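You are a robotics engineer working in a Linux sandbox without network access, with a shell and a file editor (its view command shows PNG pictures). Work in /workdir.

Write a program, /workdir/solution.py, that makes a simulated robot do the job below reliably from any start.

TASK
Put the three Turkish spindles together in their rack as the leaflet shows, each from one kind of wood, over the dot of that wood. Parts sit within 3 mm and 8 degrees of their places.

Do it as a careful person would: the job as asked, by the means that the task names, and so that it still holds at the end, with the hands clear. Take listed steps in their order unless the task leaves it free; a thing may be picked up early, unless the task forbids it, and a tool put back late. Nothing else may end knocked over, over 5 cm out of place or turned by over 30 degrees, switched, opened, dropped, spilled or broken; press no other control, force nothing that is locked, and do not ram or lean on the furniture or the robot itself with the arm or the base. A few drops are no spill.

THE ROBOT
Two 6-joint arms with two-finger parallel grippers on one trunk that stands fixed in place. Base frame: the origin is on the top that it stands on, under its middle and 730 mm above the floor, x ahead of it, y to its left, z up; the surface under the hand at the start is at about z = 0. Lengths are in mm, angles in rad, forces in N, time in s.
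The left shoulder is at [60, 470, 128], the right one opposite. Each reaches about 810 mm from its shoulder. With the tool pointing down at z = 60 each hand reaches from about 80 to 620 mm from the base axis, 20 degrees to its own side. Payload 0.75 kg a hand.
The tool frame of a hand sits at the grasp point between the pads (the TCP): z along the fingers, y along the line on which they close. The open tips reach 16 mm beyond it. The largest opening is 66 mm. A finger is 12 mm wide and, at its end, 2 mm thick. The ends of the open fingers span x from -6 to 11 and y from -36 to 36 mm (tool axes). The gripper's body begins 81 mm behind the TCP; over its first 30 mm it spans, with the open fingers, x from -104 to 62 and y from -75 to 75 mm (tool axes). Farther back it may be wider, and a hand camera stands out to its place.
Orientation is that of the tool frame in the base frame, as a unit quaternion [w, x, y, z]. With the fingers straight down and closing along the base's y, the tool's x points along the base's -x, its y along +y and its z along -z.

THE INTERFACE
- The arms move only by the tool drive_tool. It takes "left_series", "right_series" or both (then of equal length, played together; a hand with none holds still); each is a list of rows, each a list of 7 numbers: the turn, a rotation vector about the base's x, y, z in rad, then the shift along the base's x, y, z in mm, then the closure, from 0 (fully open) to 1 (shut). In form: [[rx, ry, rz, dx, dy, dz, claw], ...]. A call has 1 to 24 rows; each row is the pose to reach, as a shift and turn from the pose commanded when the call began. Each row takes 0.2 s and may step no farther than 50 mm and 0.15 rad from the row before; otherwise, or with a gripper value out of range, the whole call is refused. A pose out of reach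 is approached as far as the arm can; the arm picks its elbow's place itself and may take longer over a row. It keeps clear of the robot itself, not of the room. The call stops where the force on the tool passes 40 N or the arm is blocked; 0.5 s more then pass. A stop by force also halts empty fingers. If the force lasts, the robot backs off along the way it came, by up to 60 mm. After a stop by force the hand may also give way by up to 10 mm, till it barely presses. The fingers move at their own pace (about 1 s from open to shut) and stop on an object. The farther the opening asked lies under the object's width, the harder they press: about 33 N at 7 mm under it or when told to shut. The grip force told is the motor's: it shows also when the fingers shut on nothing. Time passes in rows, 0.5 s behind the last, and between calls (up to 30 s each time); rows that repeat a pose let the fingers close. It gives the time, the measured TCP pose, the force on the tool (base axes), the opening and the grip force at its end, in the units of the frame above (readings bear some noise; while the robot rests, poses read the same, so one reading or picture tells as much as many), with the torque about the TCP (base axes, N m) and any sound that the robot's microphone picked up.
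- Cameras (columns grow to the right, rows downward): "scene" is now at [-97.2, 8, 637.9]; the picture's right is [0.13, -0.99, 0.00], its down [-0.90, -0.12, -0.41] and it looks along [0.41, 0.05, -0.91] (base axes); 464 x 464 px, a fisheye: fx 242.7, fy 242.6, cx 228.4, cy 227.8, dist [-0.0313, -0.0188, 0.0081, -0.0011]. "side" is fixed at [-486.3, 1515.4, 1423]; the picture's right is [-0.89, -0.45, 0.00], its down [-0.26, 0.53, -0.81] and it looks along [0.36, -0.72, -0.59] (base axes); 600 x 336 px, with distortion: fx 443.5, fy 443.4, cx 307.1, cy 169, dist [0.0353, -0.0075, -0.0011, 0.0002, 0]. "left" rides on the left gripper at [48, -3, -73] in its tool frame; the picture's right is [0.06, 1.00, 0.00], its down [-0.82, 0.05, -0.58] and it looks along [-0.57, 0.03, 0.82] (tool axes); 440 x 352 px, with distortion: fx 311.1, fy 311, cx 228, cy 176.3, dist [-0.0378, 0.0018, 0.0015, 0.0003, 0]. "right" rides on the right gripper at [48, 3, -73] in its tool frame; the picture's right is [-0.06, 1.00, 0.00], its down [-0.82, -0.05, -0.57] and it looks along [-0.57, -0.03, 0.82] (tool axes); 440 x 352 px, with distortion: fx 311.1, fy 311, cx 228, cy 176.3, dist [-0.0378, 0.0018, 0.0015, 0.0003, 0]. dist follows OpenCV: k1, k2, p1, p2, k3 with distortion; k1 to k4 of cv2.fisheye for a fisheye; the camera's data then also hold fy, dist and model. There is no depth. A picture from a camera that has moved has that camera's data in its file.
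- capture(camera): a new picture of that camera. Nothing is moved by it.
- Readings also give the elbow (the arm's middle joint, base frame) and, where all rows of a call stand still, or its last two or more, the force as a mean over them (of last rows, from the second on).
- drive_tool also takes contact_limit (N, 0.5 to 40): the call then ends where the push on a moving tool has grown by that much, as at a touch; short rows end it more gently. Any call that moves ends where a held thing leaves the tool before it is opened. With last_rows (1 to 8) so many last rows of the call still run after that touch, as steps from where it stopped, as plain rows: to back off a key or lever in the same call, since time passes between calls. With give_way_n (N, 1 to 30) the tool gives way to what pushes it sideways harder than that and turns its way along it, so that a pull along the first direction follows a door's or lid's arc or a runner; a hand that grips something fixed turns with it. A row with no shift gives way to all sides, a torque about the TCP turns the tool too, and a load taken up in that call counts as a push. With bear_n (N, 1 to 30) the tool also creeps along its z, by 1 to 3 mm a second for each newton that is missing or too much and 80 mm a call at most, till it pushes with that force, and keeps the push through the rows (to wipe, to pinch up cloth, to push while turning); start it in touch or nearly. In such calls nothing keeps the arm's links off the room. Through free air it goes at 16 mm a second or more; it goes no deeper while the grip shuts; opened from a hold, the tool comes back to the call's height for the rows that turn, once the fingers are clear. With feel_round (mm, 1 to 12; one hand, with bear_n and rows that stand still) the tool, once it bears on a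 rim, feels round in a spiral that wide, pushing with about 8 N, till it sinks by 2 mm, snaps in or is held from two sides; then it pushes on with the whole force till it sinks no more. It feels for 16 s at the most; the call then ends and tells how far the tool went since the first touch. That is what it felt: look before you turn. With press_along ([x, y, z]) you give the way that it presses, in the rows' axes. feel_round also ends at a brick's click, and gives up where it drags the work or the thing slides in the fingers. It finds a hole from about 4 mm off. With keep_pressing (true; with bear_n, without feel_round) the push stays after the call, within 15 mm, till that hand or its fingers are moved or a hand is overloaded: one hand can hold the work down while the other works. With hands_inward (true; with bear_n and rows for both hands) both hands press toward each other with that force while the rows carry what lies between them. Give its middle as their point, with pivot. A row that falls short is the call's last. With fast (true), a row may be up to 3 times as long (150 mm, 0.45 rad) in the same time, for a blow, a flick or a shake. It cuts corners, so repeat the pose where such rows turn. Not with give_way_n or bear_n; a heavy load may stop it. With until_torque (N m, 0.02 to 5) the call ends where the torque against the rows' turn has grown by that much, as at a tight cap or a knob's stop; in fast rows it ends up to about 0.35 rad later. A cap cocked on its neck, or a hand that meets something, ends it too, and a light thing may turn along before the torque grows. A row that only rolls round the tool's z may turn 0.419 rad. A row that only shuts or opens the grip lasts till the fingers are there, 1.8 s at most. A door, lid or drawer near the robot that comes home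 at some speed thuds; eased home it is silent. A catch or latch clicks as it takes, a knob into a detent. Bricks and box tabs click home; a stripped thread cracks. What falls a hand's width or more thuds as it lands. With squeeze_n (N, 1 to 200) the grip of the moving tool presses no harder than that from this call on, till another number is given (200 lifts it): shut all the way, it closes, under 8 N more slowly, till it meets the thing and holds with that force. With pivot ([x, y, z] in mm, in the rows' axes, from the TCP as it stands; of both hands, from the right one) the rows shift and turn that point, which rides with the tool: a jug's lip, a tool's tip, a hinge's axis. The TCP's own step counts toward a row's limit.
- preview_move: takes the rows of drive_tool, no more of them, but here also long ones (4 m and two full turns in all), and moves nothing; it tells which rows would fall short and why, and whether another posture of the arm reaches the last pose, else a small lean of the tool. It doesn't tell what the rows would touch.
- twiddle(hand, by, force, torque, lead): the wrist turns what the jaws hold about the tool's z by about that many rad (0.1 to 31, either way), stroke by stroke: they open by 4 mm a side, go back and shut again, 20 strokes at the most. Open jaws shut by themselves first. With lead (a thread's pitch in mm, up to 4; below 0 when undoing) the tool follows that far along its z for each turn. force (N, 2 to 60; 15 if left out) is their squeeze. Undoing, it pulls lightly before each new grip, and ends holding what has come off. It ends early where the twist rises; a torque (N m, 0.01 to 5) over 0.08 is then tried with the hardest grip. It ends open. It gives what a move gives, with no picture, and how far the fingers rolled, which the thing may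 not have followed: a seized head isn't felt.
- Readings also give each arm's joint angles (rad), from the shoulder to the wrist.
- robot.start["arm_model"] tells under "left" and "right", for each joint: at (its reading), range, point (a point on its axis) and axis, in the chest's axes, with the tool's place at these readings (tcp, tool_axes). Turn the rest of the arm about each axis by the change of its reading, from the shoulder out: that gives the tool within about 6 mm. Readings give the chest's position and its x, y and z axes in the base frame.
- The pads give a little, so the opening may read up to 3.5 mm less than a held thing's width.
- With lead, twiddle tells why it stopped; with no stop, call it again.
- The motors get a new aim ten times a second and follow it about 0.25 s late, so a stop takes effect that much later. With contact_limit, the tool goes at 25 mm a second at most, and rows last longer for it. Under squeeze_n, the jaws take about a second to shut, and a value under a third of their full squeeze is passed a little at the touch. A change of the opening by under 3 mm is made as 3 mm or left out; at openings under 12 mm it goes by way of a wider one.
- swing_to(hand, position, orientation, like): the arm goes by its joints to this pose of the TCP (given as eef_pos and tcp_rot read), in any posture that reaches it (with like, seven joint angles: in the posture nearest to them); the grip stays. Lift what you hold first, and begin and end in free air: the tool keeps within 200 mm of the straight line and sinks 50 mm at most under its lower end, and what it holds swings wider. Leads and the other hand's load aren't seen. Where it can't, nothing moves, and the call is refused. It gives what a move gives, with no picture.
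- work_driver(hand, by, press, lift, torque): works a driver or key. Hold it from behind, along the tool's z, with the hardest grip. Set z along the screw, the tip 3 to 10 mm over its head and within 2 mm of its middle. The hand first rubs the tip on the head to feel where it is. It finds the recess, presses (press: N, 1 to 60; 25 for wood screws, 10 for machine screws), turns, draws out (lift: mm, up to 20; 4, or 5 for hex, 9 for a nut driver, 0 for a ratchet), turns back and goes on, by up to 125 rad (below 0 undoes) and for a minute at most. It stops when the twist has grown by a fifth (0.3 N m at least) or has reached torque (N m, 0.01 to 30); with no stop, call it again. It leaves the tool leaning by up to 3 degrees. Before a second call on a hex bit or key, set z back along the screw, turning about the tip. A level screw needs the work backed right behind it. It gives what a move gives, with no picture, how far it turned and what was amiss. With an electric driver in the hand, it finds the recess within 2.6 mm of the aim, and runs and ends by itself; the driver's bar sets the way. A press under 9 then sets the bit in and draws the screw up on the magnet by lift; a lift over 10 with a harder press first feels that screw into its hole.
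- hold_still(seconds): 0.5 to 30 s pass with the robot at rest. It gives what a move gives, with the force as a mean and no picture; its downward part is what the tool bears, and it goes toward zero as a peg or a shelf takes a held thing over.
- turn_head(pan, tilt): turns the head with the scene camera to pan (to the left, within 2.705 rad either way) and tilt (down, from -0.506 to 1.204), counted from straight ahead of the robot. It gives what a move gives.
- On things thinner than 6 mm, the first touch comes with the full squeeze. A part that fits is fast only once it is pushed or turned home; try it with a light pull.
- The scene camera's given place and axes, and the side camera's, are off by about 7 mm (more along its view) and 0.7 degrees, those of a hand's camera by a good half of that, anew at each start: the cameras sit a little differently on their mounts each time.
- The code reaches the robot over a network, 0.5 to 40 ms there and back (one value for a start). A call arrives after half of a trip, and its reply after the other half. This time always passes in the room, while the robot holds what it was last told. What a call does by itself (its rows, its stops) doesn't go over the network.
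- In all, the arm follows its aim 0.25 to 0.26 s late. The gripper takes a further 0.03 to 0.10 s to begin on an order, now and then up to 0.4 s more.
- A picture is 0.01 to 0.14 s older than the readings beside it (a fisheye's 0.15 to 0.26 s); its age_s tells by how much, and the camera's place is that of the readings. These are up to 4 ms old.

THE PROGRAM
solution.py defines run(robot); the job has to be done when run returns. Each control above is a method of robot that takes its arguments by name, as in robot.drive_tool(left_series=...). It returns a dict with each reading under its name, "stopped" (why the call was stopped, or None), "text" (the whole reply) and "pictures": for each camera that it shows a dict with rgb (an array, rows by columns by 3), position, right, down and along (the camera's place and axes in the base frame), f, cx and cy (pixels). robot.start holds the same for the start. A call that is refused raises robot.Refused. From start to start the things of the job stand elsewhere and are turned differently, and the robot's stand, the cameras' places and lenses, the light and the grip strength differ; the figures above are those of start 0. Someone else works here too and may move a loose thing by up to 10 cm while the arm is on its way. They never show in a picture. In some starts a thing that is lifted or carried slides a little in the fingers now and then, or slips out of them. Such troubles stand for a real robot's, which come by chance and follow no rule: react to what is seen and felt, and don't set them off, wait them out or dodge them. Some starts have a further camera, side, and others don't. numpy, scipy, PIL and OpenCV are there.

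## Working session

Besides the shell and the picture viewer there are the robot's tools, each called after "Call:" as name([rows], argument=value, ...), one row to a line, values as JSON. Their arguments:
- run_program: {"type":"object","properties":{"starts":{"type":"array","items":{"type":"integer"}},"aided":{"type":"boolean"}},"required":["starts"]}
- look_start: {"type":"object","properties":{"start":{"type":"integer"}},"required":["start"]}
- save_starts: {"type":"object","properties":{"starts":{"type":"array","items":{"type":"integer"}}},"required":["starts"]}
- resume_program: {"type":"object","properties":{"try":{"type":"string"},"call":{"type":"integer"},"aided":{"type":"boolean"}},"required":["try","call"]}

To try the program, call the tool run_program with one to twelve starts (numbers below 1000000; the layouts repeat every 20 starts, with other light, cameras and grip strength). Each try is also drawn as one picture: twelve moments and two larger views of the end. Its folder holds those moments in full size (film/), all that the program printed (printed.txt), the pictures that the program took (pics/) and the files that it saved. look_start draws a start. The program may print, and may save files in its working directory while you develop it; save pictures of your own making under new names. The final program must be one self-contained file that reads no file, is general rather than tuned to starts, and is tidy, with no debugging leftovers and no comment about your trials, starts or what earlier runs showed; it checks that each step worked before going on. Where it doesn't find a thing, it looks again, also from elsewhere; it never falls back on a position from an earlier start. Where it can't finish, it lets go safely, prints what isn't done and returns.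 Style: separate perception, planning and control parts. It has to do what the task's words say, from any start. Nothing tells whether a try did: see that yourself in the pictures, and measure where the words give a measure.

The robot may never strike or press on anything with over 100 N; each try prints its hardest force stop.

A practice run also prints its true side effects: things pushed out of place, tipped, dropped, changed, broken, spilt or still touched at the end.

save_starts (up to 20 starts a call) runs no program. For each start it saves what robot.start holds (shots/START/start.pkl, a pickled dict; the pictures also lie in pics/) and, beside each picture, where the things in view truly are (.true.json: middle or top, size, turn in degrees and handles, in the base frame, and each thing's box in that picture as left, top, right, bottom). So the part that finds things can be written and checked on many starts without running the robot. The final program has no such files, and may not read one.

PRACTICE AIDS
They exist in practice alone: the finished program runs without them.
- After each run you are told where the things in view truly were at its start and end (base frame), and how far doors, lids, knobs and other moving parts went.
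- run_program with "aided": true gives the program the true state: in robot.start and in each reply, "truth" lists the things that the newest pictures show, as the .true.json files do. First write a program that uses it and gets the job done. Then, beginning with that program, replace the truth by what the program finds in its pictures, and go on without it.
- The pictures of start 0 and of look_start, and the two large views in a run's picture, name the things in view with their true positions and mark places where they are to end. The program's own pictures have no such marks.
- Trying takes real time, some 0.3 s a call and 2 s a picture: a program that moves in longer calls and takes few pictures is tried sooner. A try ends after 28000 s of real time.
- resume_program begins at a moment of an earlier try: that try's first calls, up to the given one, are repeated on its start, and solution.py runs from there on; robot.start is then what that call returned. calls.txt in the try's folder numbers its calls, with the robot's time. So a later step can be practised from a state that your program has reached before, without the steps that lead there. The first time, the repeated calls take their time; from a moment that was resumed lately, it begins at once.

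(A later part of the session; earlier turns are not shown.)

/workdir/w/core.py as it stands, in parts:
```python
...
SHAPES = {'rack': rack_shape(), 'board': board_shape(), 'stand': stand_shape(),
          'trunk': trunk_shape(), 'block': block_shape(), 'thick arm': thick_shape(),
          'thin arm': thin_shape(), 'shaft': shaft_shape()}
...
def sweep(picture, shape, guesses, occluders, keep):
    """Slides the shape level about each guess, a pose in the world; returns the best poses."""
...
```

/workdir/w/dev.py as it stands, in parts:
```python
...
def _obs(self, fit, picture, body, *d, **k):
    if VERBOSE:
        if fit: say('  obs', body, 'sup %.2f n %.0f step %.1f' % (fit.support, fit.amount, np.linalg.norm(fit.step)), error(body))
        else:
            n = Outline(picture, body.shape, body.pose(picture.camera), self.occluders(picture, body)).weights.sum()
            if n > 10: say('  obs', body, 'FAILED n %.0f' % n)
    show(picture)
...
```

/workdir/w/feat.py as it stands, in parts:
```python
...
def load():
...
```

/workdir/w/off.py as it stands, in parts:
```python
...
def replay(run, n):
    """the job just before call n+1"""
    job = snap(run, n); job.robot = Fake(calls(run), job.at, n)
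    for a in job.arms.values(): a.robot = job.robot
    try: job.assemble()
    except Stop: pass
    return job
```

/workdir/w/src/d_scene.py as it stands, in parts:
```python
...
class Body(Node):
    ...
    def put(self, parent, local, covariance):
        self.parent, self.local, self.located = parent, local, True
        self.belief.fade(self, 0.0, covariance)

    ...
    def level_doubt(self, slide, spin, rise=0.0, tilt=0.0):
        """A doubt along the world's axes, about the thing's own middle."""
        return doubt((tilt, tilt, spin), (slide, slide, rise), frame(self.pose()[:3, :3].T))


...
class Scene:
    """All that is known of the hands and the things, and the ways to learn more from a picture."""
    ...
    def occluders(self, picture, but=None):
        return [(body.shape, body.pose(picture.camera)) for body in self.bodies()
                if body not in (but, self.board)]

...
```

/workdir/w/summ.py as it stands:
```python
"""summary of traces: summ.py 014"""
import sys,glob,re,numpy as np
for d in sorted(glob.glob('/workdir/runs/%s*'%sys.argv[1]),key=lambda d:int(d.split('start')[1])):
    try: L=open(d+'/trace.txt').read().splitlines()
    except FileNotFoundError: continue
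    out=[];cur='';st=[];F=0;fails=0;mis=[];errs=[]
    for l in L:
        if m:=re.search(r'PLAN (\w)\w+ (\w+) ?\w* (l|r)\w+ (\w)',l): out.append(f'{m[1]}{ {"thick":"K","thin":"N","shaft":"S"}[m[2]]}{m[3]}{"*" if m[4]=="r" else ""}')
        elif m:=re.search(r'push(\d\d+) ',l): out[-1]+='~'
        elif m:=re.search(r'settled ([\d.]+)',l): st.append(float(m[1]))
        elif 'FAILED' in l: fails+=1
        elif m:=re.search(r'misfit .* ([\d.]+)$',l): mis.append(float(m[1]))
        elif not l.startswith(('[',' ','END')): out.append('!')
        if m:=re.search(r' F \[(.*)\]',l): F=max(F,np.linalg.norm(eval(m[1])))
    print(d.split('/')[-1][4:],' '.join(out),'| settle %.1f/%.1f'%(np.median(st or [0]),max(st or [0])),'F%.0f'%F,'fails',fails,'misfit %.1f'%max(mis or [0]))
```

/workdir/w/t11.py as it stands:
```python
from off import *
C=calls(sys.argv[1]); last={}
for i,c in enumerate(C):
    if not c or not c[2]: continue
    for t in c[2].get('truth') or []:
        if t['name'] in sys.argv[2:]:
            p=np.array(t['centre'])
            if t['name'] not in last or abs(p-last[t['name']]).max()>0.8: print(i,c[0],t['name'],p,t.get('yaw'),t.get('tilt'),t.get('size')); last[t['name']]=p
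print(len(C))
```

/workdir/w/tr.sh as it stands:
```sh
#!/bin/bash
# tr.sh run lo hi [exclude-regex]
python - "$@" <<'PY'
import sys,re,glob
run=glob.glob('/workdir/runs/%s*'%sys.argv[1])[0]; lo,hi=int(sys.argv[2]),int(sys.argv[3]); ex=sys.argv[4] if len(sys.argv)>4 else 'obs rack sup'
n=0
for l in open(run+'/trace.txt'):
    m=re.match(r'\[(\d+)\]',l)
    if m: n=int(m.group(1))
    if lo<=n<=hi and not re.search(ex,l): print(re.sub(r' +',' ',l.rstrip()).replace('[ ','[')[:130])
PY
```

```bash
cd /workdir/w; python - <<'E'
import json,glob
for n in range(20):
    T={}
    for f in glob.glob(f'/workdir/shots/{n}/pics/*.true.json'):
        for t in json.load(open(f))['things']: T[t['name']]=t
    s=f"{n:2d} yc {T['spindle rack']['centre'][1]:4.0f} "
    for k in ('shaft','thin arm','thick arm'):
        s+=' | '+' '.join('%4.0f,%4.0f'%tuple(T[f'{w} {k}']['centre'][:2]) if f'{w} {k}' in T else '   ?   ' for w in ('walnut','padauk','maple'))
    print(s)
print(sorted(T))
E
```

```text
 0 yc   20  |  406,-264  404,-324  406,-204 |  275,-310  275,-210  275,-260 |  320, 277  431,  74  195, 140
 1 yc   20  |  406,-264  404,-324  406,-204 |  275,-310  275,-210  275,-260 |  184, 293  171, 192  438, 173
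 2 yc  -30  |  406,-314  404,-374  406,-254 |  275,-360  275,-260  275,-310 |  485,  65  284, 328  200, 173
 3 yc  -80  |  406,-364  404,-424  406,-304 |  275,-410  275,-310  275,-360 |  292, 307  396, 251  197, 245
 4 yc   20  |  406,-264  404,-324  406,-204 |  275,-310  275,-210  275,-260 |  152, 172  466, 157  489, 299
 5 yc  -30  |  406,-314  404,-374  406,-254 |  275,-360  275,-260  275,-310 |  438, 268  445,  25  259, 297
 6 yc   20  |  406,-264  404,-324  406,-204 |  275,-310  275,-210  275,-260 |  173, 132  433, 210  286, 364
 7 yc   20  |  406,-264  404,-324  406,-204 |  275,-310  275,-210  275,-260 |  187, 312  530, 358  183, 179
 8 yc   20  |  406,-264  404,-324  406,-204 |  275,-310  275,-210  275,-260 |  430,  91  465, 272  192, 318
 9 yc  -80  |  406,-364  404,-424  406,-304 |  275,-410  275,-310  275,-360 |  496,  16  293, 260  515, 231
10 yc   20  |  406,-264  404,-324  406,-204 |  275,-310  275,-210  275,-260 |  232, 301  181, 101  447, 176
11 yc   20  |  406,-264  404,-324  406,-204 |  275,-310  275,-210  275,-260 |  471, 154  259, 381  486, 369
12 yc   20  |  406,-264  404,-324  406,-204 |  275,-310  275,-210  275,-260 |  212,   9  182, 342  327, 296
13 yc  -80  |  406,-364  404,-424  406,-304 |  275,-410  275,-310  275,-360 |  396, -18  378, 282  209, 289
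14 yc   70  |  406,-214  404,-274  406,-154 |  275,-260  275,-160  275,-210 |  323, 414  244, 305  472, 410
15 yc   20  |  406,-264  404,-324  406,-204 |  275,-310  275,-210  275,-260 |  225, 254  460, 317  430, 161
16 yc   20  |  406,-264  404,-324  406,-204 |  275,-310  275,-210  275,-260 |  364, 389  186, 278  455, 259
17 yc   70  |  406,-214  404,-274  406,-154 |  275,-260  275,-160  275,-210 |  200, 261  284, 387  476, 315
18 yc   70  |  406,-214  404,-274  406,-154 |  275,-260  275,-160  275,-210 |  463, 105  446, 191  203, 335
19 yc   20  |  406,-264  404,-324  406,-204 |  275,-310  275,-210  275,-260 |  492, 356  435, 261  220, 189
['maple shaft', 'maple thick arm', 'maple thin arm', 'padauk shaft', 'padauk thick arm', 'padauk thin arm', 'spindle rack', 'spindle rack kit board', 'spindle rack leaflet', 'walnut shaft', 'walnut thick arm', 'walnut thin arm']
```

```bash
cd /workdir/w; ./tr.sh 017_start129 41 86; ls ../runs/017_start129/o00[5-8]*; python mont.py a.png 3 0.7 ../runs/017_start129/o00{61,63,65,67,69,72}.jpg 2>&1 | tail -1; cat mont.py
```

```text
[41] SEARCH t=47 cpu=7
[45] located padauk thick arm [298. 257. 18.] up [0. -0. 1.] sup 0.84 n 86 err [4.7 -3. -1.4] tilt 0/0
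[51] located walnut thick arm [503. 11. 15.] up [-0. -0. 1.] sup 0.79 n 64 err [7.2 -5.2 -4.4] tilt 0/0
[63] located block [412. -368. 9.] up [0. 0. 1.] sup 0.79 n 50
[63] obs walnut shaft sup 0.78 n 15 step 0.6 err [6.4 -3.3 -0. ] tilt 1/1
[65] located maple thin arm [282. -363. 17.] up [0. 0. 1.] sup 0.69 n 78 err [6.5 -2.8 -2.2] tilt 0/0
[65] located padauk thin arm [282. -312. 16.] up [0. 0. 1.] sup 0.70 n 70 err [6.6 -1.9 -2.8] tilt 0/0
[67] located block [412. -428. 9.] up [0. 0. 1.] sup 0.83 n 46
[67] obs padauk shaft sup 0.85 n 24 step 0.8 err [8.1 -2.8 0.1] tilt 1/1
[69] located walnut thin arm [283. -412. 16.] up [-0. 0. 1.] sup 0.72 n 63 err [7.6 -2.3 -3.1] tilt 0/0
[74] located maple thick arm [526. 225. 11.] up [0.01 0. 1. ] sup 0.73 n 63 err [10.7 -6.3 -5.6] tilt 0/9
[80] located maple shaft [506. 293. 5.] up [1. 0. 0.06] sup 0.64 n 35 err [100.2 597.2 -67.4] tilt 3/1
[80] INSPECT walnut thick arm t=138 cpu=64
[83] obs walnut thick arm sup 0.78 n 114 step 2.6 err [6.1 -2.1 -1.5] tilt 0/0
[86] obs walnut thick arm sup 0.77 n 102 step 1.8 err [6.2 -2.7 -1.7] tilt 0/0
[86] PICK walnut thick arm t=150 cpu=65
[86] PLAN walnut thick arm left relay cost 2.16 [0.88 0.72 1.2 -0.28 0.68 -0.41]
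../runs/017_start129/o0051.jpg
../runs/017_start129/o0055.jpg
../runs/017_start129/o0057.jpg
../runs/017_start129/o0059.jpg
../runs/017_start129/o0061.jpg
../runs/017_start129/o0063.jpg
../runs/017_start129/o0065.jpg
../runs/017_start129/o0067.jpg
../runs/017_start129/o0069.jpg
../runs/017_start129/o0072.jpg
../runs/017_start129/o0074.jpg
../runs/017_start129/o0076.jpg
../runs/017_start129/o0078.jpg
../runs/017_start129/o0080.jpg
../runs/017_start129/o0083.jpg
../runs/017_start129/o0086.jpg
import sys,cv2,numpy as np
out=sys.argv[1]; cols=int(sys.argv[2]); sc=float(sys.argv[3]); fs=sys.argv[4:]
ims=[]
for f in fs:
    rot=f.endswith('@'); f=f.rstrip('@')
    i=cv2.imread(f)
    if rot: i=np.ascontiguousarray(i[::-1,::-1])
    i=cv2.resize(i,None,fx=sc,fy=sc,interpolation=cv2.INTER_CUBIC)
    cv2.putText(i,f.split('/')[-1][:-4],(3,14),0,0.5,(0,255,255),1); ims.append(i)
H=max(i.shape[0] for i in ims); W=max(i.shape[1] for i in ims)
rows=(len(ims)+cols-1)//cols
M=np.zeros((rows*H,cols*W,3),np.uint8)
for k,i in enumerate(ims): M[k//cols*H:k//cols*H+i.shape[0],k%cols*W:k%cols*W+i.shape[1]]=i
cv2.imwrite(out,M)
```

View /workdir/w/a.png

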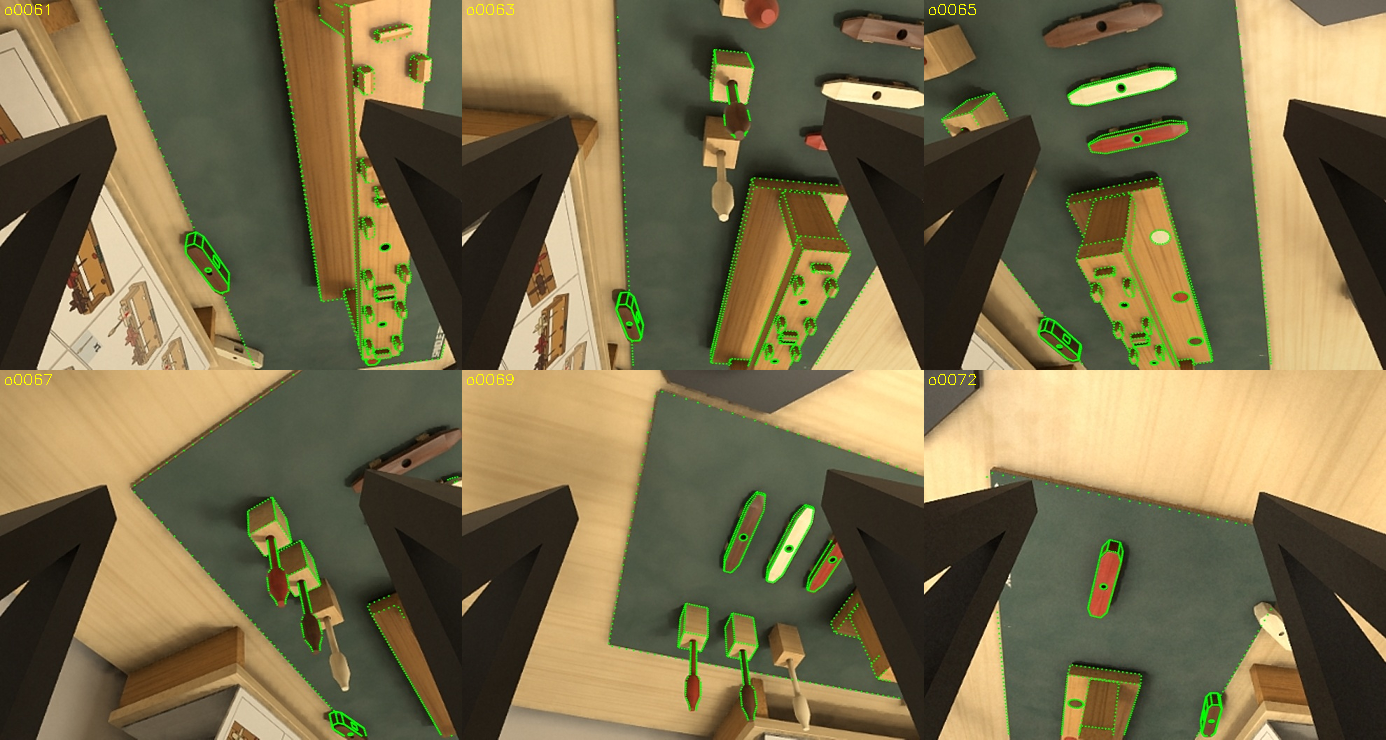

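```bash
cd /workdir/w; cat > t14.py <<'E'
from off import *
orig=Scene.search
def s(self,picture,kind,guesses,rise,tilt):
    if kind=='block' and len(guesses):
        shape=SHAPES[kind]
        for pose in sweep(picture, shape, guesses, self.occluders(picture), 4):
            self.scout.put(self.world, pose, 0.0)
            fit = self.fit(picture, self.scout, shape, self.scout.level_doubt(5, 0.07, rise, tilt))
            print(JOB[0].robot.i, pose[:3,3].round(0), fit and 'sup %.2f n %.0f step %.1f'%(fit.support,fit.amount,np.linalg.norm(fit.step)))
    return orig(self,picture,kind,guesses,rise,tilt)
Scene.search=s
replay('017_start129',79)
E
python t14.py 2>&1 | grep -E '\[ *4[01]'
```

```text
63 [ 412. -368.    9.] sup 0.79 n 50 step 0.6
63 [ 412. -308.    9.] sup 0.69 n 38 step 0.3
65 [ 412. -368.    9.] sup 0.85 n 31 step 0.5
65 [ 412. -428.    9.] sup 0.86 n 31 step 0.9
67 [ 412. -428.    9.] sup 0.83 n 46 step 0.2
67 [ 412. -368.    9.] sup 0.72 n 34 step 0.3
67 [ 412. -308.    9.] sup 0.82 n 29 step 0.2
69 [ 412. -428.    9.] sup 0.83 n 32 step 0.6
69 [ 412. -368.    9.] sup 0.82 n 35 step 0.6
```

```bash
cd /workdir/w; ./tr.sh 015_start109 112 135; python t11.py 015_start109 'walnut thick arm' | head -12;  ./tr.sh 017_start123 560 575; python t11.py 017_start123 'maple thick arm' | head; ./tr.sh 017_start124 120 135; python t11.py 017_start124 'walnut thick arm' | head -20
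```

```text
[112] obs walnut thick arm sup 0.82 n 144 step 1.2 err [14. -4.5 -1.4] tilt 0/0
[115] settled 0.22
[116] obs walnut thick arm sup 0.80 n 170 step 1.5 err [14. -4.6 -1.3] tilt 0/0
[118] grip 0 21.6
[119] obs walnut thick arm sup 0.56 n 84 step 2.1 err [18. -3.7 -4.4] tilt 24/7
[120] push2 miss [0.2 0.3 0.1] [2. 3. -3.] F [7.6, -8.1, -5.0]
[121] obs walnut thick arm sup 0.60 n 113 step 4.3 err [16.1 -7.1 -1.9] tilt 13/7
[121] PUT_DOWN left t=218 cpu=101
[125] obs walnut thick arm sup 0.82 n 120 step 4.6 err [13.3 -3.8 -0.4] tilt 11/11
[126] STOPPED stopped in row 5 (left hand): the held thing left the tool; the commanded pose is now the measured one
Note: the left arm was stopped: stopped in row 5 (left hand): the held thing left the tool; the commanded pose is now the measured
[128] grip 36.0 36.0
Note: the walnut thick arm slipped from the fingers.
[129] push miss [0.8 4.9 -5. ] [16. -0. -7.] F [-4.0, -13.1, -1.7]
[129] SEARCH t=229 cpu=102
[132] grip 66.0 66.0
[133] located walnut thick arm [86. 126. 9.] up [0. 1. -0.] sup 0.79 n 89 err [12.7 -4.9 -2.4] tilt 0/90
[133] INSPECT walnut thick arm t=233 cpu=104
[135] obs walnut thick arm sup 0.76 n 153 step 1.4 err [12.6 -4.4 -1.8] tilt 0/90
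1 swing_to walnut thick arm [496.  16.  19.] -80.0 0 [96.0, 22.0, 20.0]
118 drive_tool walnut thick arm [494.  15.  21.] -80.0 7 [96.0, 22.0, 20.0]
120 drive_tool walnut thick arm [479.  31. 115.] -80.0 7 [96.0, 22.0, 20.0]
122 swing_to walnut thick arm [464.  48. 294.] -81.0 22 [96.0, 22.0, 20.0]
123 swing_to walnut thick arm [ 94. 143. 136.] -43.0 26 [96.0, 22.0, 20.0]
124 swing_to walnut thick arm [ 95. 152.  45.] -45.0 11 [96.0, 22.0, 20.0]
126 drive_tool walnut thick arm [ 75. 134.  11.] -58.0 90 [96.0, 22.0, 20.0]
128 drive_tool walnut thick arm [ 73. 131.  11.] -58.0 90 [96.0, 22.0, 20.0]
155 drive_tool walnut thick arm [ 74. 132.  34.] -58.0 90 [96.0, 22.0, 20.0]
157 swing_to walnut thick arm [ 73. 125. 189.] -55.0 103 [96.0, 22.0, 20.0]
158 swing_to walnut thick arm [ 94. 146. 167.] 92.0 128 [96.0, 22.0, 20.0]
159 swing_to walnut thick arm [ 97. 153.  46.] 90.0 142 [96.0, 22.0, 20.0]
[561] settled 0.47
[562] obs maple thick arm sup 0.78 n 106 step 0.9 err [4.1 0.3 -0.6] tilt 0/0
[564] grip 0 21.4
[565] obs maple thick arm sup 0.77 n 84 step 0.4 err [3.8 0.3 -0.6] tilt 0/0
[566] STOPPED stopped in row 6 (right hand): the held thing left the tool; the commanded pose is now the measured one
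Note: the right arm was stopped: stopped in row 6 (right hand): the held thing left the tool; the commanded pose is now the measur
[568] grip 36.0 36.0
Note: the maple thick arm slipped from the fingers.
[568] SEARCH t=776 cpu=87
[571] grip 66.0 66.0
[572] located maple thick arm [133. -3. 9.] up [-0. -0. 1.] sup 0.77 n 63 err [4. 1.3 -1.2] tilt 0/0
[572] INSPECT maple thick arm t=779 cpu=88
[575] obs maple thick arm sup 0.79 n 144 step 2.3 err [3.5 1. -1.5] tilt 0/0
1 swing_to maple thick arm [197. 245.  19.] -50.0 0 [96.0, 22.0, 20.0]
520 drive_tool maple thick arm [196. 247.  40.] -50.0 1 [96.0, 22.0, 20.0]
522 swing_to maple thick arm [193. 113. 164.] -70.0 17 [96.0, 22.0, 20.0]
523 swing_to maple thick arm [132.   1.  37.] -90.0 0 [96.0, 22.0, 20.0]
525 drive_tool maple thick arm [131.   0.  13.] -91.0 0 [96.0, 22.0, 20.0]
526 drive_tool maple thick arm [132.   0.  16.] -90.0 0 [96.0, 22.0, 20.0]
527 drive_tool maple thick arm [131.  -1.  10.] -90.0 0 [96.0, 22.0, 20.0]
528 drive_tool maple thick arm [131.   0.  10.] -90.0 0 [96.0, 22.0, 20.0]
566 drive_tool maple thick arm [129.  -4.  10.] -87.0 0 [96.0, 22.0, 20.0]
594 drive_tool maple thick arm [129.  -3.  10.] -87.0 0 [96.0, 22.0, 20.0]
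[120] obs walnut thick arm sup 0.83 n 119 step 1.5 err [-5.8 3.3 -0.5] tilt 0/90
[122] grip 0 19.3
[123] obs walnut thick arm sup 0.83 n 98 step 0.6 err [-5.5 3.4 0.1] tilt 0/90
[124] push2 miss [-0.1 0.4 -0.5] [5. -5. 7.] F [-1.2, -0.7, -10.0]
[126] STOPPED stopped in row 1 (left hand): the held thing left the tool; the commanded pose is now the measured one
Note: the left arm was stopped: stopped in row 1 (left hand): the held thing left the tool; the commanded pose is now the measured
[126] INSPECT walnut thick arm t=224 cpu=99
[129] grip 66.0 65.9
[130] obs walnut thick arm FAILED n 112
[132] obs walnut thick arm FAILED n 155
Note: the walnut thick arm is not where it was.
[132] SEARCH t=231 cpu=100
[134] located walnut thick arm [167. 175. 15.] up [0. 0. 1.] sup 0.75 n 91 err [-6.8 2.2 -3.6] tilt 0/0
[134] INSPECT walnut thick arm t=232 cpu=101
1 swing_to walnut thick arm [152. 172.  11.] 93.0 90 [96.0, 22.0, 20.0]
124 drive_tool walnut thick arm [160. 172.  24.] 101.0 55 [96.0, 22.0, 20.0]
125 capture walnut thick arm [168. 173.  23.] 110.0 23 [96.0, 22.0, 20.0]
126 drive_tool walnut thick arm [174. 173.  19.] 130.0 0 [96.0, 22.0, 20.0]
157 drive_tool walnut thick arm [174. 174.  63.] 130.0 0 [96.0, 22.0, 20.0]
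159 swing_to walnut thick arm [175. 169. 157.] 131.0 17 [96.0, 22.0, 20.0]
160 swing_to walnut thick arm [293. 162. 288.] 88.0 17 [96.0, 22.0, 20.0]
161 swing_to walnut thick arm [311. 137. 170.] 89.0 1 [96.0, 22.0, 20.0]
162 capture walnut thick arm [312. 137. 169.] 89.0 1 [96.0, 22.0, 20.0]
163 drive_tool walnut thick arm [316. 132. 147.] 90.0 0 [96.0, 22.0, 20.0]
165 drive_tool walnut thick arm [315. 132. 143.] 90.0 0 [96.0, 22.0, 20.0]
166 drive_tool walnut thick arm [316. 133. 142.] 90.0 0 [96.0, 22.0, 20.0]
168 drive_tool walnut thick arm [315. 133. 133.] 90.0 0 [96.0, 22.0, 20.0]
169 drive_tool walnut thick arm [315. 132. 129.] 90.0 0 [96.0, 22.0, 20.0]
170 drive_tool walnut thick arm [315. 132. 125.] 90.0 0 [96.0, 22.0, 20.0]
265 drive_tool walnut thick arm [315. 131. 125.] 90.0 0 [96.0, 22.0, 20.0]
266 drive_tool walnut thick arm [315. 132. 125.] 90.0 0 [96.0, 22.0, 20.0]
316 drive_tool walnut thick arm [315. 131. 125.] 90.0 0 [96.0, 22.0, 20.0]
320 drive_tool walnut thick arm [315. 132. 125.] 90.0 0 [96.0, 22.0, 20.0]
1619
```

```bash
cd /workdir/w; for r in 017_start118 017_start121; do echo $r; grep -E -B9 "misfit .* [2-9]\.[0-9]+$" ../runs/$r/trace.txt | grep -v "obs rack" | cut -c1-120; done; python summ.py 017
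```

```text
017_start118
[322]   obs walnut thin arm sup 0.84 n 34 step 0.9 err [-6.2  3.8 -0. ] tilt 0/0
[322]   home walnut shaft True beside 0.5 short -0.1
[324]    grip 29.0 29.3
[325]    push2 miss [1.9 1.1 4.2] [12. -3. -0.] F [4.1, 16.0, -4.2]
[325] INSPECT walnut shaft t=481 cpu=95
[329]   obs walnut shaft sup 0.71 n 18 step 1.3 err [-5.7  2.6 -1. ] tilt 0/0
[331]   obs walnut shaft sup 0.82 n 24 step 1.2 err [-5.9  2.7 -0.4] tilt 0/0
[331]   misfit walnut shaft 2.53
017_start121
[372]   obs walnut thin arm sup 0.77 n 40 step 2.6 err [ 7.8 -2.4  0.1] tilt 1/0
[372]   home walnut shaft True beside 0.6 short -1.8
[374]    grip 29.0 28.5
[375]    push2 miss [-0.4 -1.5  1. ] [ 2. -1.  3.] F [4.4, 13.1, -4.8]
[375] INSPECT walnut shaft t=594 cpu=159
[379]   obs walnut shaft sup 0.76 n 18 step 1.5 err [ 7.6 -2.7 -1.5] tilt 1/0
[381]   obs walnut shaft sup 0.83 n 24 step 2.0 err [ 7.4 -2.7 -0.5] tilt 1/0
[381]   misfit walnut shaft 2.70
--
[559]   home padauk thin arm True beside 0.9 short 0.9
[561]    grip 30.0 29.8
[562]    push2 miss [0.4 0.7 1.2] [0. 0. 7.] F [-9.3, -27.9, -10.8]
[562] INSPECT padauk thin arm t=854 cpu=176
[565]   obs padauk thin arm sup 0.83 n 55 step 2.2 err [ 8.3 -2.7 -0.2] tilt 0/0
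[569]    grip 66.0 65.8
[570]   obs padauk thin arm sup 0.83 n 77 step 1.9 err [ 8.3 -2.7 -0.2] tilt 0/0
[570]   misfit padauk thin arm 2.25
start117 wKl wNr* wNl wSr pKl pNr* pNl~~~ pSr~~~~~~~~ mKl mNr~~ mSr~~~ | settle 0.9/5.1 F25 fails 2 misfit 1.7
start118 wKl wNr* wNl wSr wSl pKl pNr* pNl pSr mKl ! mNr mSr~~ | settle 1.0/2.5 F28 fails 5 misfit 2.5
start120 wKl wNr* wNl wSr pKl pNr~~~~~~~ pSr mKl* mKr mNr mSr | settle 0.7/2.1 F31 fails 2 misfit 1.6
start121 wKl wNr* wNl~ wSr~~~~~ wSl pKl pNr !~~ pNl pSr mKl* mKr mNr~~~~ mSr~ | settle 0.9/2.3 F31 fails 3 misfit 2.7
start122 wKl* wKl wNr* wNl wSr pKl pNr~ pSr mKl* mKr mNr~~ mSr~ | settle 0.8/2.8 F22 fails 4 misfit 2.0
start123 wKl wNr* wNl wSr pKl* pKr pNr pSr mKl* mKr ! ! mKr mNr mSr | settle 0.7/2.1 F22 fails 6 misfit 1.5
start124 wKl* ! ! wKl wNr* wNl wSr pKl~~ pNr ! pSr mKl* mKr ! ! ! ! ! ! ! ! ! ! | settle 0.7/2.6 F27 fails 8 misfit 1.7
start125 wKl wNr* wNl wSr pKl~~ pNr pSr mKl* mKr mNr mSr~~~ | settle 0.8/1.9 F22 fails 2 misfit 1.5
start126 wKl wNr* wNl ! wSr pKl~ pNr pSr mKl* mKr mNr ! mSr | settle 0.8/2.9 F30 fails 1 misfit 1.7
start127 wKl wNr* wNl wSr~~~~~ pKl* pKl pNr pSr mKl* mKr ! mNr mSr | settle 0.9/3.5 F25 fails 4 misfit 1.7
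start128 wKl wNr* wNl wSr~~~~ pKl pNr pSr mKl* mKr mNr~ mSr | settle 0.9/4.3 F32 fails 0 misfit 1.8
start129 wKl* wKl wNr* wNl wSr ! ! ! ! ! ! ! ! ! ! ! ! ! ! ! ! ! ! ! ! ! ! ! pKl pNr pSr mKl* mKr mNr ! ! ! ! ! ! mSr ! ! ! ! ! ! ! ! ! ! ! ! ! ! ! ! ! ! ! ! ! ! ! ! ! ! ! ! ! ! ! ! ! ! ! ! ! ! ! ! | settle 0.8/2.2 F23 fails 8 misfit 1.4
```

```bash
cd /workdir/w; python t11.py 017_start118 'walnut shaft' | sed -n 8,30p; python t11.py 017_start121 'padauk thin arm' 'padauk thick arm' | awk '$1>540 && $1<640'; cat > final.py <<'E'
"""true end errors relative to the rack, from aided logs"""
import sys,glob,pickle,numpy as np
for d in sorted(glob.glob('/workdir/runs/%s*'%sys.argv[1])):
    T={}
    for n,k,r in pickle.load(open(d+'/log.pkl','rb')):
        for t in (r or {}).get('truth') or []: T[t['name']]=t
    R=T['spindle rack']; a=np.radians(R['yaw']+90); s=d.split('_')[-1]
    for w,y in (('walnut',112),('padauk',0),('maple',-112)):
        c=np.array([R['centre'][0]-y*np.sin(a),R['centre'][1]+y*np.cos(a),0])
        for k,z in (('thick arm',125),('thin arm',125),('shaft',106)):
            s+=' %s'%','.join('%d'%round(v) for v in np.array(T[f'{w} {k}']['centre'])-c-(0,0,z))
        s+=' |'
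    print(s)
E
python final.py 017
```

```text
291 swing_to walnut shaft [317. 182. 226.] -146.0 0 [15.0, 15.0, 126.0]
293 drive_tool walnut shaft [315. 183. 202.] -146.0 1 [15.0, 15.0, 126.0]
294 drive_tool walnut shaft [314. 182. 206.] -146.0 1 [15.0, 15.0, 126.0]
295 drive_tool walnut shaft [316. 181. 205.] -146.0 0 [15.0, 15.0, 126.0]
296 drive_tool walnut shaft [314. 181. 204.] -146.0 1 [15.0, 15.0, 126.0]
297 drive_tool walnut shaft [315. 183. 208.] -146.0 1 [15.0, 15.0, 126.0]
299 drive_tool walnut shaft [316. 182. 204.] -146.0 1 [15.0, 15.0, 126.0]
300 drive_tool walnut shaft [315. 181. 200.] -146.0 1 [15.0, 15.0, 126.0]
301 drive_tool walnut shaft [316. 182. 201.] -146.0 1 [15.0, 15.0, 126.0]
302 drive_tool walnut shaft [315. 182. 201.] -146.0 0 [15.0, 15.0, 126.0]
303 drive_tool walnut shaft [315. 181. 200.] -146.0 1 [15.0, 15.0, 126.0]
305 drive_tool walnut shaft [315. 183. 202.] -146.0 0 [15.0, 15.0, 126.0]
306 drive_tool walnut shaft [316. 182. 201.] -146.0 0 [15.0, 15.0, 126.0]
307 drive_tool walnut shaft [317. 181. 200.] -146.0 1 [15.0, 15.0, 126.0]
308 drive_tool walnut shaft [317. 181. 202.] -146.0 0 [15.0, 15.0, 126.0]
309 drive_tool walnut shaft [317. 182. 202.] -146.0 0 [15.0, 15.0, 126.0]
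310 drive_tool walnut shaft [316. 183. 194.] -146.0 0 [15.0, 15.0, 126.0]
311 drive_tool walnut shaft [315. 182. 188.] -146.0 0 [15.0, 15.0, 126.0]
312 drive_tool walnut shaft [316. 183. 182.] -146.0 0 [15.0, 15.0, 126.0]
313 drive_tool walnut shaft [315. 183. 177.] -146.0 1 [15.0, 15.0, 126.0]
314 drive_tool walnut shaft [315. 182. 166.] -145.0 1 [15.0, 15.0, 126.0]
315 drive_tool walnut shaft [315. 183. 160.] -145.0 1 [15.0, 15.0, 126.0]
316 drive_tool walnut shaft [315. 182. 151.] -145.0 1 [15.0, 15.0, 126.0]
541 drive_tool padauk thin arm [250.  20. 125.] -90.0 1 [16.0, 96.0, 8.0]
542 drive_tool padauk thin arm [251.  21. 128.] -90.0 1 [16.0, 96.0, 8.0]
543 drive_tool padauk thin arm [259.  21. 125.] -90.0 1 [16.0, 96.0, 8.0]
544 drive_tool padauk thin arm [263.  20. 124.] -90.0 1 [16.0, 96.0, 8.0]
545 drive_tool padauk thin arm [268.  19. 124.] -90.0 1 [16.0, 96.0, 8.0]
546 drive_tool padauk thick arm [315.  19. 125.] 90.0 0 [96.0, 22.0, 20.0]
546 drive_tool padauk thin arm [274.  20. 124.] -90.0 2 [16.0, 96.0, 8.0]
547 drive_tool padauk thin arm [281.  19. 124.] -90.0 2 [16.0, 96.0, 8.0]
548 drive_tool padauk thick arm [315.  20. 125.] 90.0 0 [96.0, 22.0, 20.0]
548 drive_tool padauk thin arm [288.  21. 125.] -90.0 2 [16.0, 96.0, 8.0]
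549 drive_tool padauk thin arm [290.  21. 124.] -90.0 2 [16.0, 96.0, 8.0]
550 drive_tool padauk thick arm [315.  19. 125.] 90.0 1 [96.0, 22.0, 20.0]
550 drive_tool padauk thin arm [298.  19. 125.] -90.0 2 [16.0, 96.0, 8.0]
551 drive_tool padauk thick arm [315.  20. 125.] 90.0 2 [96.0, 22.0, 20.0]
551 drive_tool padauk thin arm [302.  20. 125.] -90.0 3 [16.0, 96.0, 8.0]
552 drive_tool padauk thin arm [308.  20. 125.] -90.0 2 [16.0, 96.0, 8.0]
553 drive_tool padauk thin arm [313.  21. 125.] -90.0 2 [16.0, 96.0, 8.0]
557 drive_tool padauk thin arm [316.  21. 125.] -90.0 1 [16.0, 96.0, 8.0]
559 drive_tool padauk thin arm [313.  20. 125.] -90.0 1 [16.0, 96.0, 8.0]
561 drive_tool padauk thin arm [313.  19. 125.] -91.0 0 [16.0, 96.0, 8.0]
586 drive_tool padauk thin arm [313.  20. 125.] -91.0 0 [16.0, 96.0, 8.0]
588 drive_tool padauk thin arm [248.  21. 164.] -90.0 0 [16.0, 96.0, 8.0]
590 swing_to padauk thin arm [244.  21. 165.] -90.0 1 [16.0, 96.0, 8.0]
592 drive_tool padauk thin arm [243.  20. 127.] -90.0 1 [16.0, 96.0, 8.0]
593 drive_tool padauk thin arm [243.  21. 124.] -90.0 1 [16.0, 96.0, 8.0]
595 drive_tool padauk thin arm [245.  20. 126.] -90.0 1 [16.0, 96.0, 8.0]
597 drive_tool padauk thin arm [250.  20. 125.] -90.0 1 [16.0, 96.0, 8.0]
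598 drive_tool padauk thin arm [251.  19. 126.] -90.0 1 [16.0, 96.0, 8.0]
599 drive_tool padauk thin arm [250.  20. 125.] -90.0 1 [16.0, 96.0, 8.0]
602 drive_tool padauk thin arm [252.  20. 124.] -89.0 0 [16.0, 96.0, 8.0]
603 drive_tool padauk thin arm [251.  20. 128.] -90.0 1 [16.0, 96.0, 8.0]
604 drive_tool padauk thin arm [251.  20. 126.] -90.0 1 [16.0, 96.0, 8.0]
605 drive_tool padauk thin arm [258.  21. 126.] -90.0 0 [16.0, 96.0, 8.0]
606 drive_tool padauk thin arm [262.  21. 126.] -90.0 0 [16.0, 96.0, 8.0]
607 drive_tool padauk thick arm [315.  19. 125.] 90.0 0 [96.0, 22.0, 20.0]
607 drive_tool padauk thin arm [268.  20. 126.] -90.0 0 [16.0, 96.0, 8.0]
608 drive_tool padauk thick arm [316.  20. 125.] 90.0 2 [96.0, 22.0, 20.0]
608 drive_tool padauk thin arm [275.  19. 126.] -90.0 0 [16.0, 96.0, 8.0]
609 drive_tool padauk thick arm [315.  20. 125.] 90.0 0 [96.0, 22.0, 20.0]
609 drive_tool padauk thin arm [282.  20. 125.] -90.0 0 [16.0, 96.0, 8.0]
610 drive_tool padauk thick arm [315.  19. 125.] 90.0 0 [96.0, 22.0, 20.0]
610 drive_tool padauk thin arm [291.  19. 125.] -89.0 0 [16.0, 96.0, 8.0]
611 drive_tool padauk thick arm [315.  20. 125.] 90.0 0 [96.0, 22.0, 20.0]
611 drive_tool padauk thin arm [302.  20. 125.] -89.0 0 [16.0, 96.0, 8.0]
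612 drive_tool padauk thin arm [310.  20. 125.] -89.0 0 [16.0, 96.0, 8.0]
613 drive_tool padauk thin arm [314.  20. 125.] -89.0 0 [16.0, 96.0, 8.0]
615 drive_tool padauk thin arm [315.  20. 125.] -89.0 0 [16.0, 96.0, 8.0]
start117 0,0,0 0,0,0 1,1,0 | 0,0,0 0,0,0 0,0,0 | 0,0,0 0,0,0 -1,1,0 |
start118 0,0,0 0,0,0 0,0,0 | 0,0,0 0,0,0 0,0,0 | 0,0,0 0,0,0 1,1,0 |
start120 0,0,0 0,1,0 0,0,0 | 1,0,0 0,0,0 1,0,0 | 0,1,0 1,1,0 1,1,0 |
start121 0,0,0 0,0,0 0,1,0 | 0,0,0 0,0,0 1,0,0 | 1,0,0 0,0,0 1,1,0 |
start122 0,0,0 0,0,0 0,0,0 | 0,0,0 0,0,0 -1,0,0 | 0,0,0 0,0,0 0,0,0 |
start123 0,0,0 0,0,0 1,0,0 | 0,0,0 0,0,0 0,0,0 | 0,0,0 1,0,0 1,1,0 |
start124 0,0,0 0,0,0 0,0,0 | 0,0,0 0,0,0 0,0,0 | -269,253,-115 -40,-168,-106 91,-112,-34 |
start125 0,0,0 0,0,0 0,-1,0 | 0,0,0 0,0,0 0,0,0 | 0,0,0 1,0,0 0,0,0 |
start126 0,0,0 0,0,0 0,0,0 | 0,0,0 0,0,0 1,0,0 | 0,0,0 -1,0,0 0,0,0 |
start127 0,0,0 0,0,0 -1,-1,0 | 0,0,0 0,0,0 0,-1,0 | 0,0,0 0,0,0 1,0,0 |
start128 0,0,0 0,0,0 0,-1,0 | 0,0,0 0,0,0 0,0,0 | 0,0,0 0,0,0 0,1,0 |
start129 1,0,0 1,0,0 55,-339,-91 | 0,0,0 0,0,0 0,0,0 | -1,0,0 -1,-1,0 -1,0,0 |
```

```bash
cd /workdir/w; python t11.py 017_start118 'walnut shaft' | awk '$1>315 && $1<350'; ./tr.sh 017_start118 316 333; python t11.py 017_start121 'walnut shaft' | awk '$1>360 && $1<400'; ./tr.sh 017_start121 358 383
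```

```text
316 drive_tool walnut shaft [315. 182. 151.] -145.0 1 [15.0, 15.0, 126.0]
317 drive_tool walnut shaft [315. 182. 139.] -145.0 1 [15.0, 15.0, 126.0]
318 drive_tool walnut shaft [315. 182. 127.] -145.0 1 [15.0, 15.0, 126.0]
319 drive_tool walnut shaft [315. 182. 118.] -145.0 1 [15.0, 15.0, 126.0]
320 drive_tool walnut shaft [315. 181. 108.] -145.0 1 [15.0, 15.0, 126.0]
321 drive_tool walnut shaft [315. 182. 107.] -145.0 1 [15.0, 15.0, 126.0]
323 drive_tool walnut shaft [315. 183. 107.] -145.0 1 [15.0, 15.0, 126.0]
324 drive_tool walnut shaft [315. 183. 106.] -145.0 0 [15.0, 15.0, 126.0]
348 drive_tool walnut shaft [315. 182. 106.] -145.0 0 [15.0, 15.0, 126.0]
[316] push miss [0.1 -0.7 -0.5] [1. 3. -5.] F [0.8, 6.1, 6.1]
[317] push miss [0.1 -0.6 0. ] [-3. -3. -2.] F [0.5, 2.2, 5.1]
[318] push miss [0.4 0.4 -0.2] [-1. 2. -4.] F [1.0, 4.2, 5.1]
[319] push miss [0.4 -0.5 -1.3] [-3. 0. -5.] F [0.7, 3.3, 5.3]
[320] push miss [0.7 0.3 2.9] [1. 2. -1.] F [1.4, 5.0, 4.6]
[321] push miss [0.2 -0.1 -0.8] [-3. 2. 1.] F [-4.4, -14.6, 2.9]
[322] obs walnut shaft sup 0.79 n 15 step 1.6 err [-5.9 3.7 1. ] tilt 0/1
[322] obs walnut thick arm sup 0.76 n 47 step 2.0 err [-5.6 3.5 0. ] tilt 0/0
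[322] obs walnut thin arm sup 0.84 n 34 step 0.9 err [-6.2 3.8 -0. ] tilt 0/0
[322] home walnut shaft True beside 0.5 short -0.1
[324] grip 29.0 29.3
[325] push2 miss [1.9 1.1 4.2] [12. -3. -0.] F [4.1, 16.0, -4.2]
[325] INSPECT walnut shaft t=481 cpu=95
[329] obs walnut shaft sup 0.71 n 18 step 1.3 err [-5.7 2.6 -1. ] tilt 0/0
[331] obs walnut shaft sup 0.82 n 24 step 1.2 err [-5.9 2.7 -0.4] tilt 0/0
[331] misfit walnut shaft 2.53
[331] PICK walnut shaft t=488 cpu=96
[331] PLAN walnut shaft left direct cost 0.34 [1.36 0.31 1.88 -1.05 1.56 -0.91]
[333] grip 29.0 28.8
361 drive_tool walnut shaft [314. 132. 170.] -140.0 1 [15.0, 15.0, 126.0]
362 drive_tool walnut shaft [314. 132. 163.] -140.0 0 [15.0, 15.0, 126.0]
363 drive_tool walnut shaft [314. 132. 154.] -140.0 0 [15.0, 15.0, 126.0]
364 drive_tool walnut shaft [315. 131. 151.] -139.0 0 [15.0, 15.0, 126.0]
365 drive_tool walnut shaft [314. 132. 141.] -139.0 0 [15.0, 15.0, 126.0]
366 drive_tool walnut shaft [315. 132. 130.] -139.0 1 [15.0, 15.0, 126.0]
367 drive_tool walnut shaft [314. 131. 128.] -139.0 0 [15.0, 15.0, 126.0]
368 drive_tool walnut shaft [314. 132. 118.] -139.0 0 [15.0, 15.0, 126.0]
369 drive_tool walnut shaft [315. 133. 114.] -139.0 0 [15.0, 15.0, 126.0]
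370 drive_tool walnut shaft [314. 131. 113.] -139.0 0 [15.0, 15.0, 126.0]
371 drive_tool walnut shaft [315. 132. 106.] -139.0 0 [15.0, 15.0, 126.0]
399 drive_tool walnut shaft [314. 132. 106.] -141.0 1 [15.0, 15.0, 126.0]
[358] push10 miss [0.4 0.8 -0.9] [-0. -2. 4.] F [2.4, 11.0, -3.3]
[359] push miss [0.1 0.1 -2.6] [-2. 1. 6.] F [0.4, 4.5, 6.7]
[360] push10 miss [1.2 1.2 -0.7] [1. 2. 1.] F [1.9, 0.2, -5.5]
[361] push miss [0.6 -0.9 -0.8] [-6. 5. 4.] F [0.3, 2.4, 5.1]
[362] push miss [0.5 -1. -2. ] [-7. 3. 2.] F [-0.1, 3.6, 7.0]
[363] push miss [0.4 -0.7 -2.6] [-5. 4. 3.] F [0.2, 4.7, 6.4]
[364] push10 miss [-0.2 0.4 -0.1] [-0. -3. -1.] F [2.3, 4.9, -7.3]
[365] push miss [0.3 -0.7 -1.7] [-2. 2. -4.] F [-0.5, 3.0, 5.3]
[366] push miss [-0.1 -0.5 -3. ] [-7. 2. -6.] F [2.3, 3.2, 6.0]
[367] push10 miss [0.4 0. -0.8] [-2. 0. -2.] F [7.5, 20.7, -5.0]
[368] push miss [-0. -1.1 -0.8] [-1. -1. -2.] F [-0.3, 2.7, 4.4]
[369] push miss [-0.3 -1.4 -2.8] [0. 1. -4.] F [1.2, 1.9, 5.7]
[370] push10 miss [0.2 0.1 -1.5] [-4. -1. 0.] F [5.8, 15.3, -5.5]
[371] push miss [-0.1 -0.6 -0.1] [-0. -1. 2.] F [-0.6, -3.1, 4.2]
[372] obs walnut shaft sup 0.81 n 18 step 1.6 err [8. -1.7 1.2] tilt 0/0
[372] obs walnut thick arm sup 0.77 n 45 step 2.2 err [8. -2.1 0. ] tilt 0/0
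[372] obs walnut thin arm sup 0.77 n 40 step 2.6 err [7.8 -2.4 0.1] tilt 1/0
[372] home walnut shaft True beside 0.6 short -1.8
[374] grip 29.0 28.5
[375] push2 miss [-0.4 -1.5 1. ] [2. -1. 3.] F [4.4, 13.1, -4.8]
[375] INSPECT walnut shaft t=594 cpu=159
[379] obs walnut shaft sup 0.76 n 18 step 1.5 err [7.6 -2.7 -1.5] tilt 1/0
[381] obs walnut shaft sup 0.83 n 24 step 2.0 err [7.4 -2.7 -0.5] tilt 1/0
[381] misfit walnut shaft 2.70
[381] PICK walnut shaft t=602 cpu=160
[381] PLAN walnut shaft left direct cost 0.35 [1.39 0.36 1.81 -1.14 1.5 -0.94]
[383] grip 29.0 28.8
```

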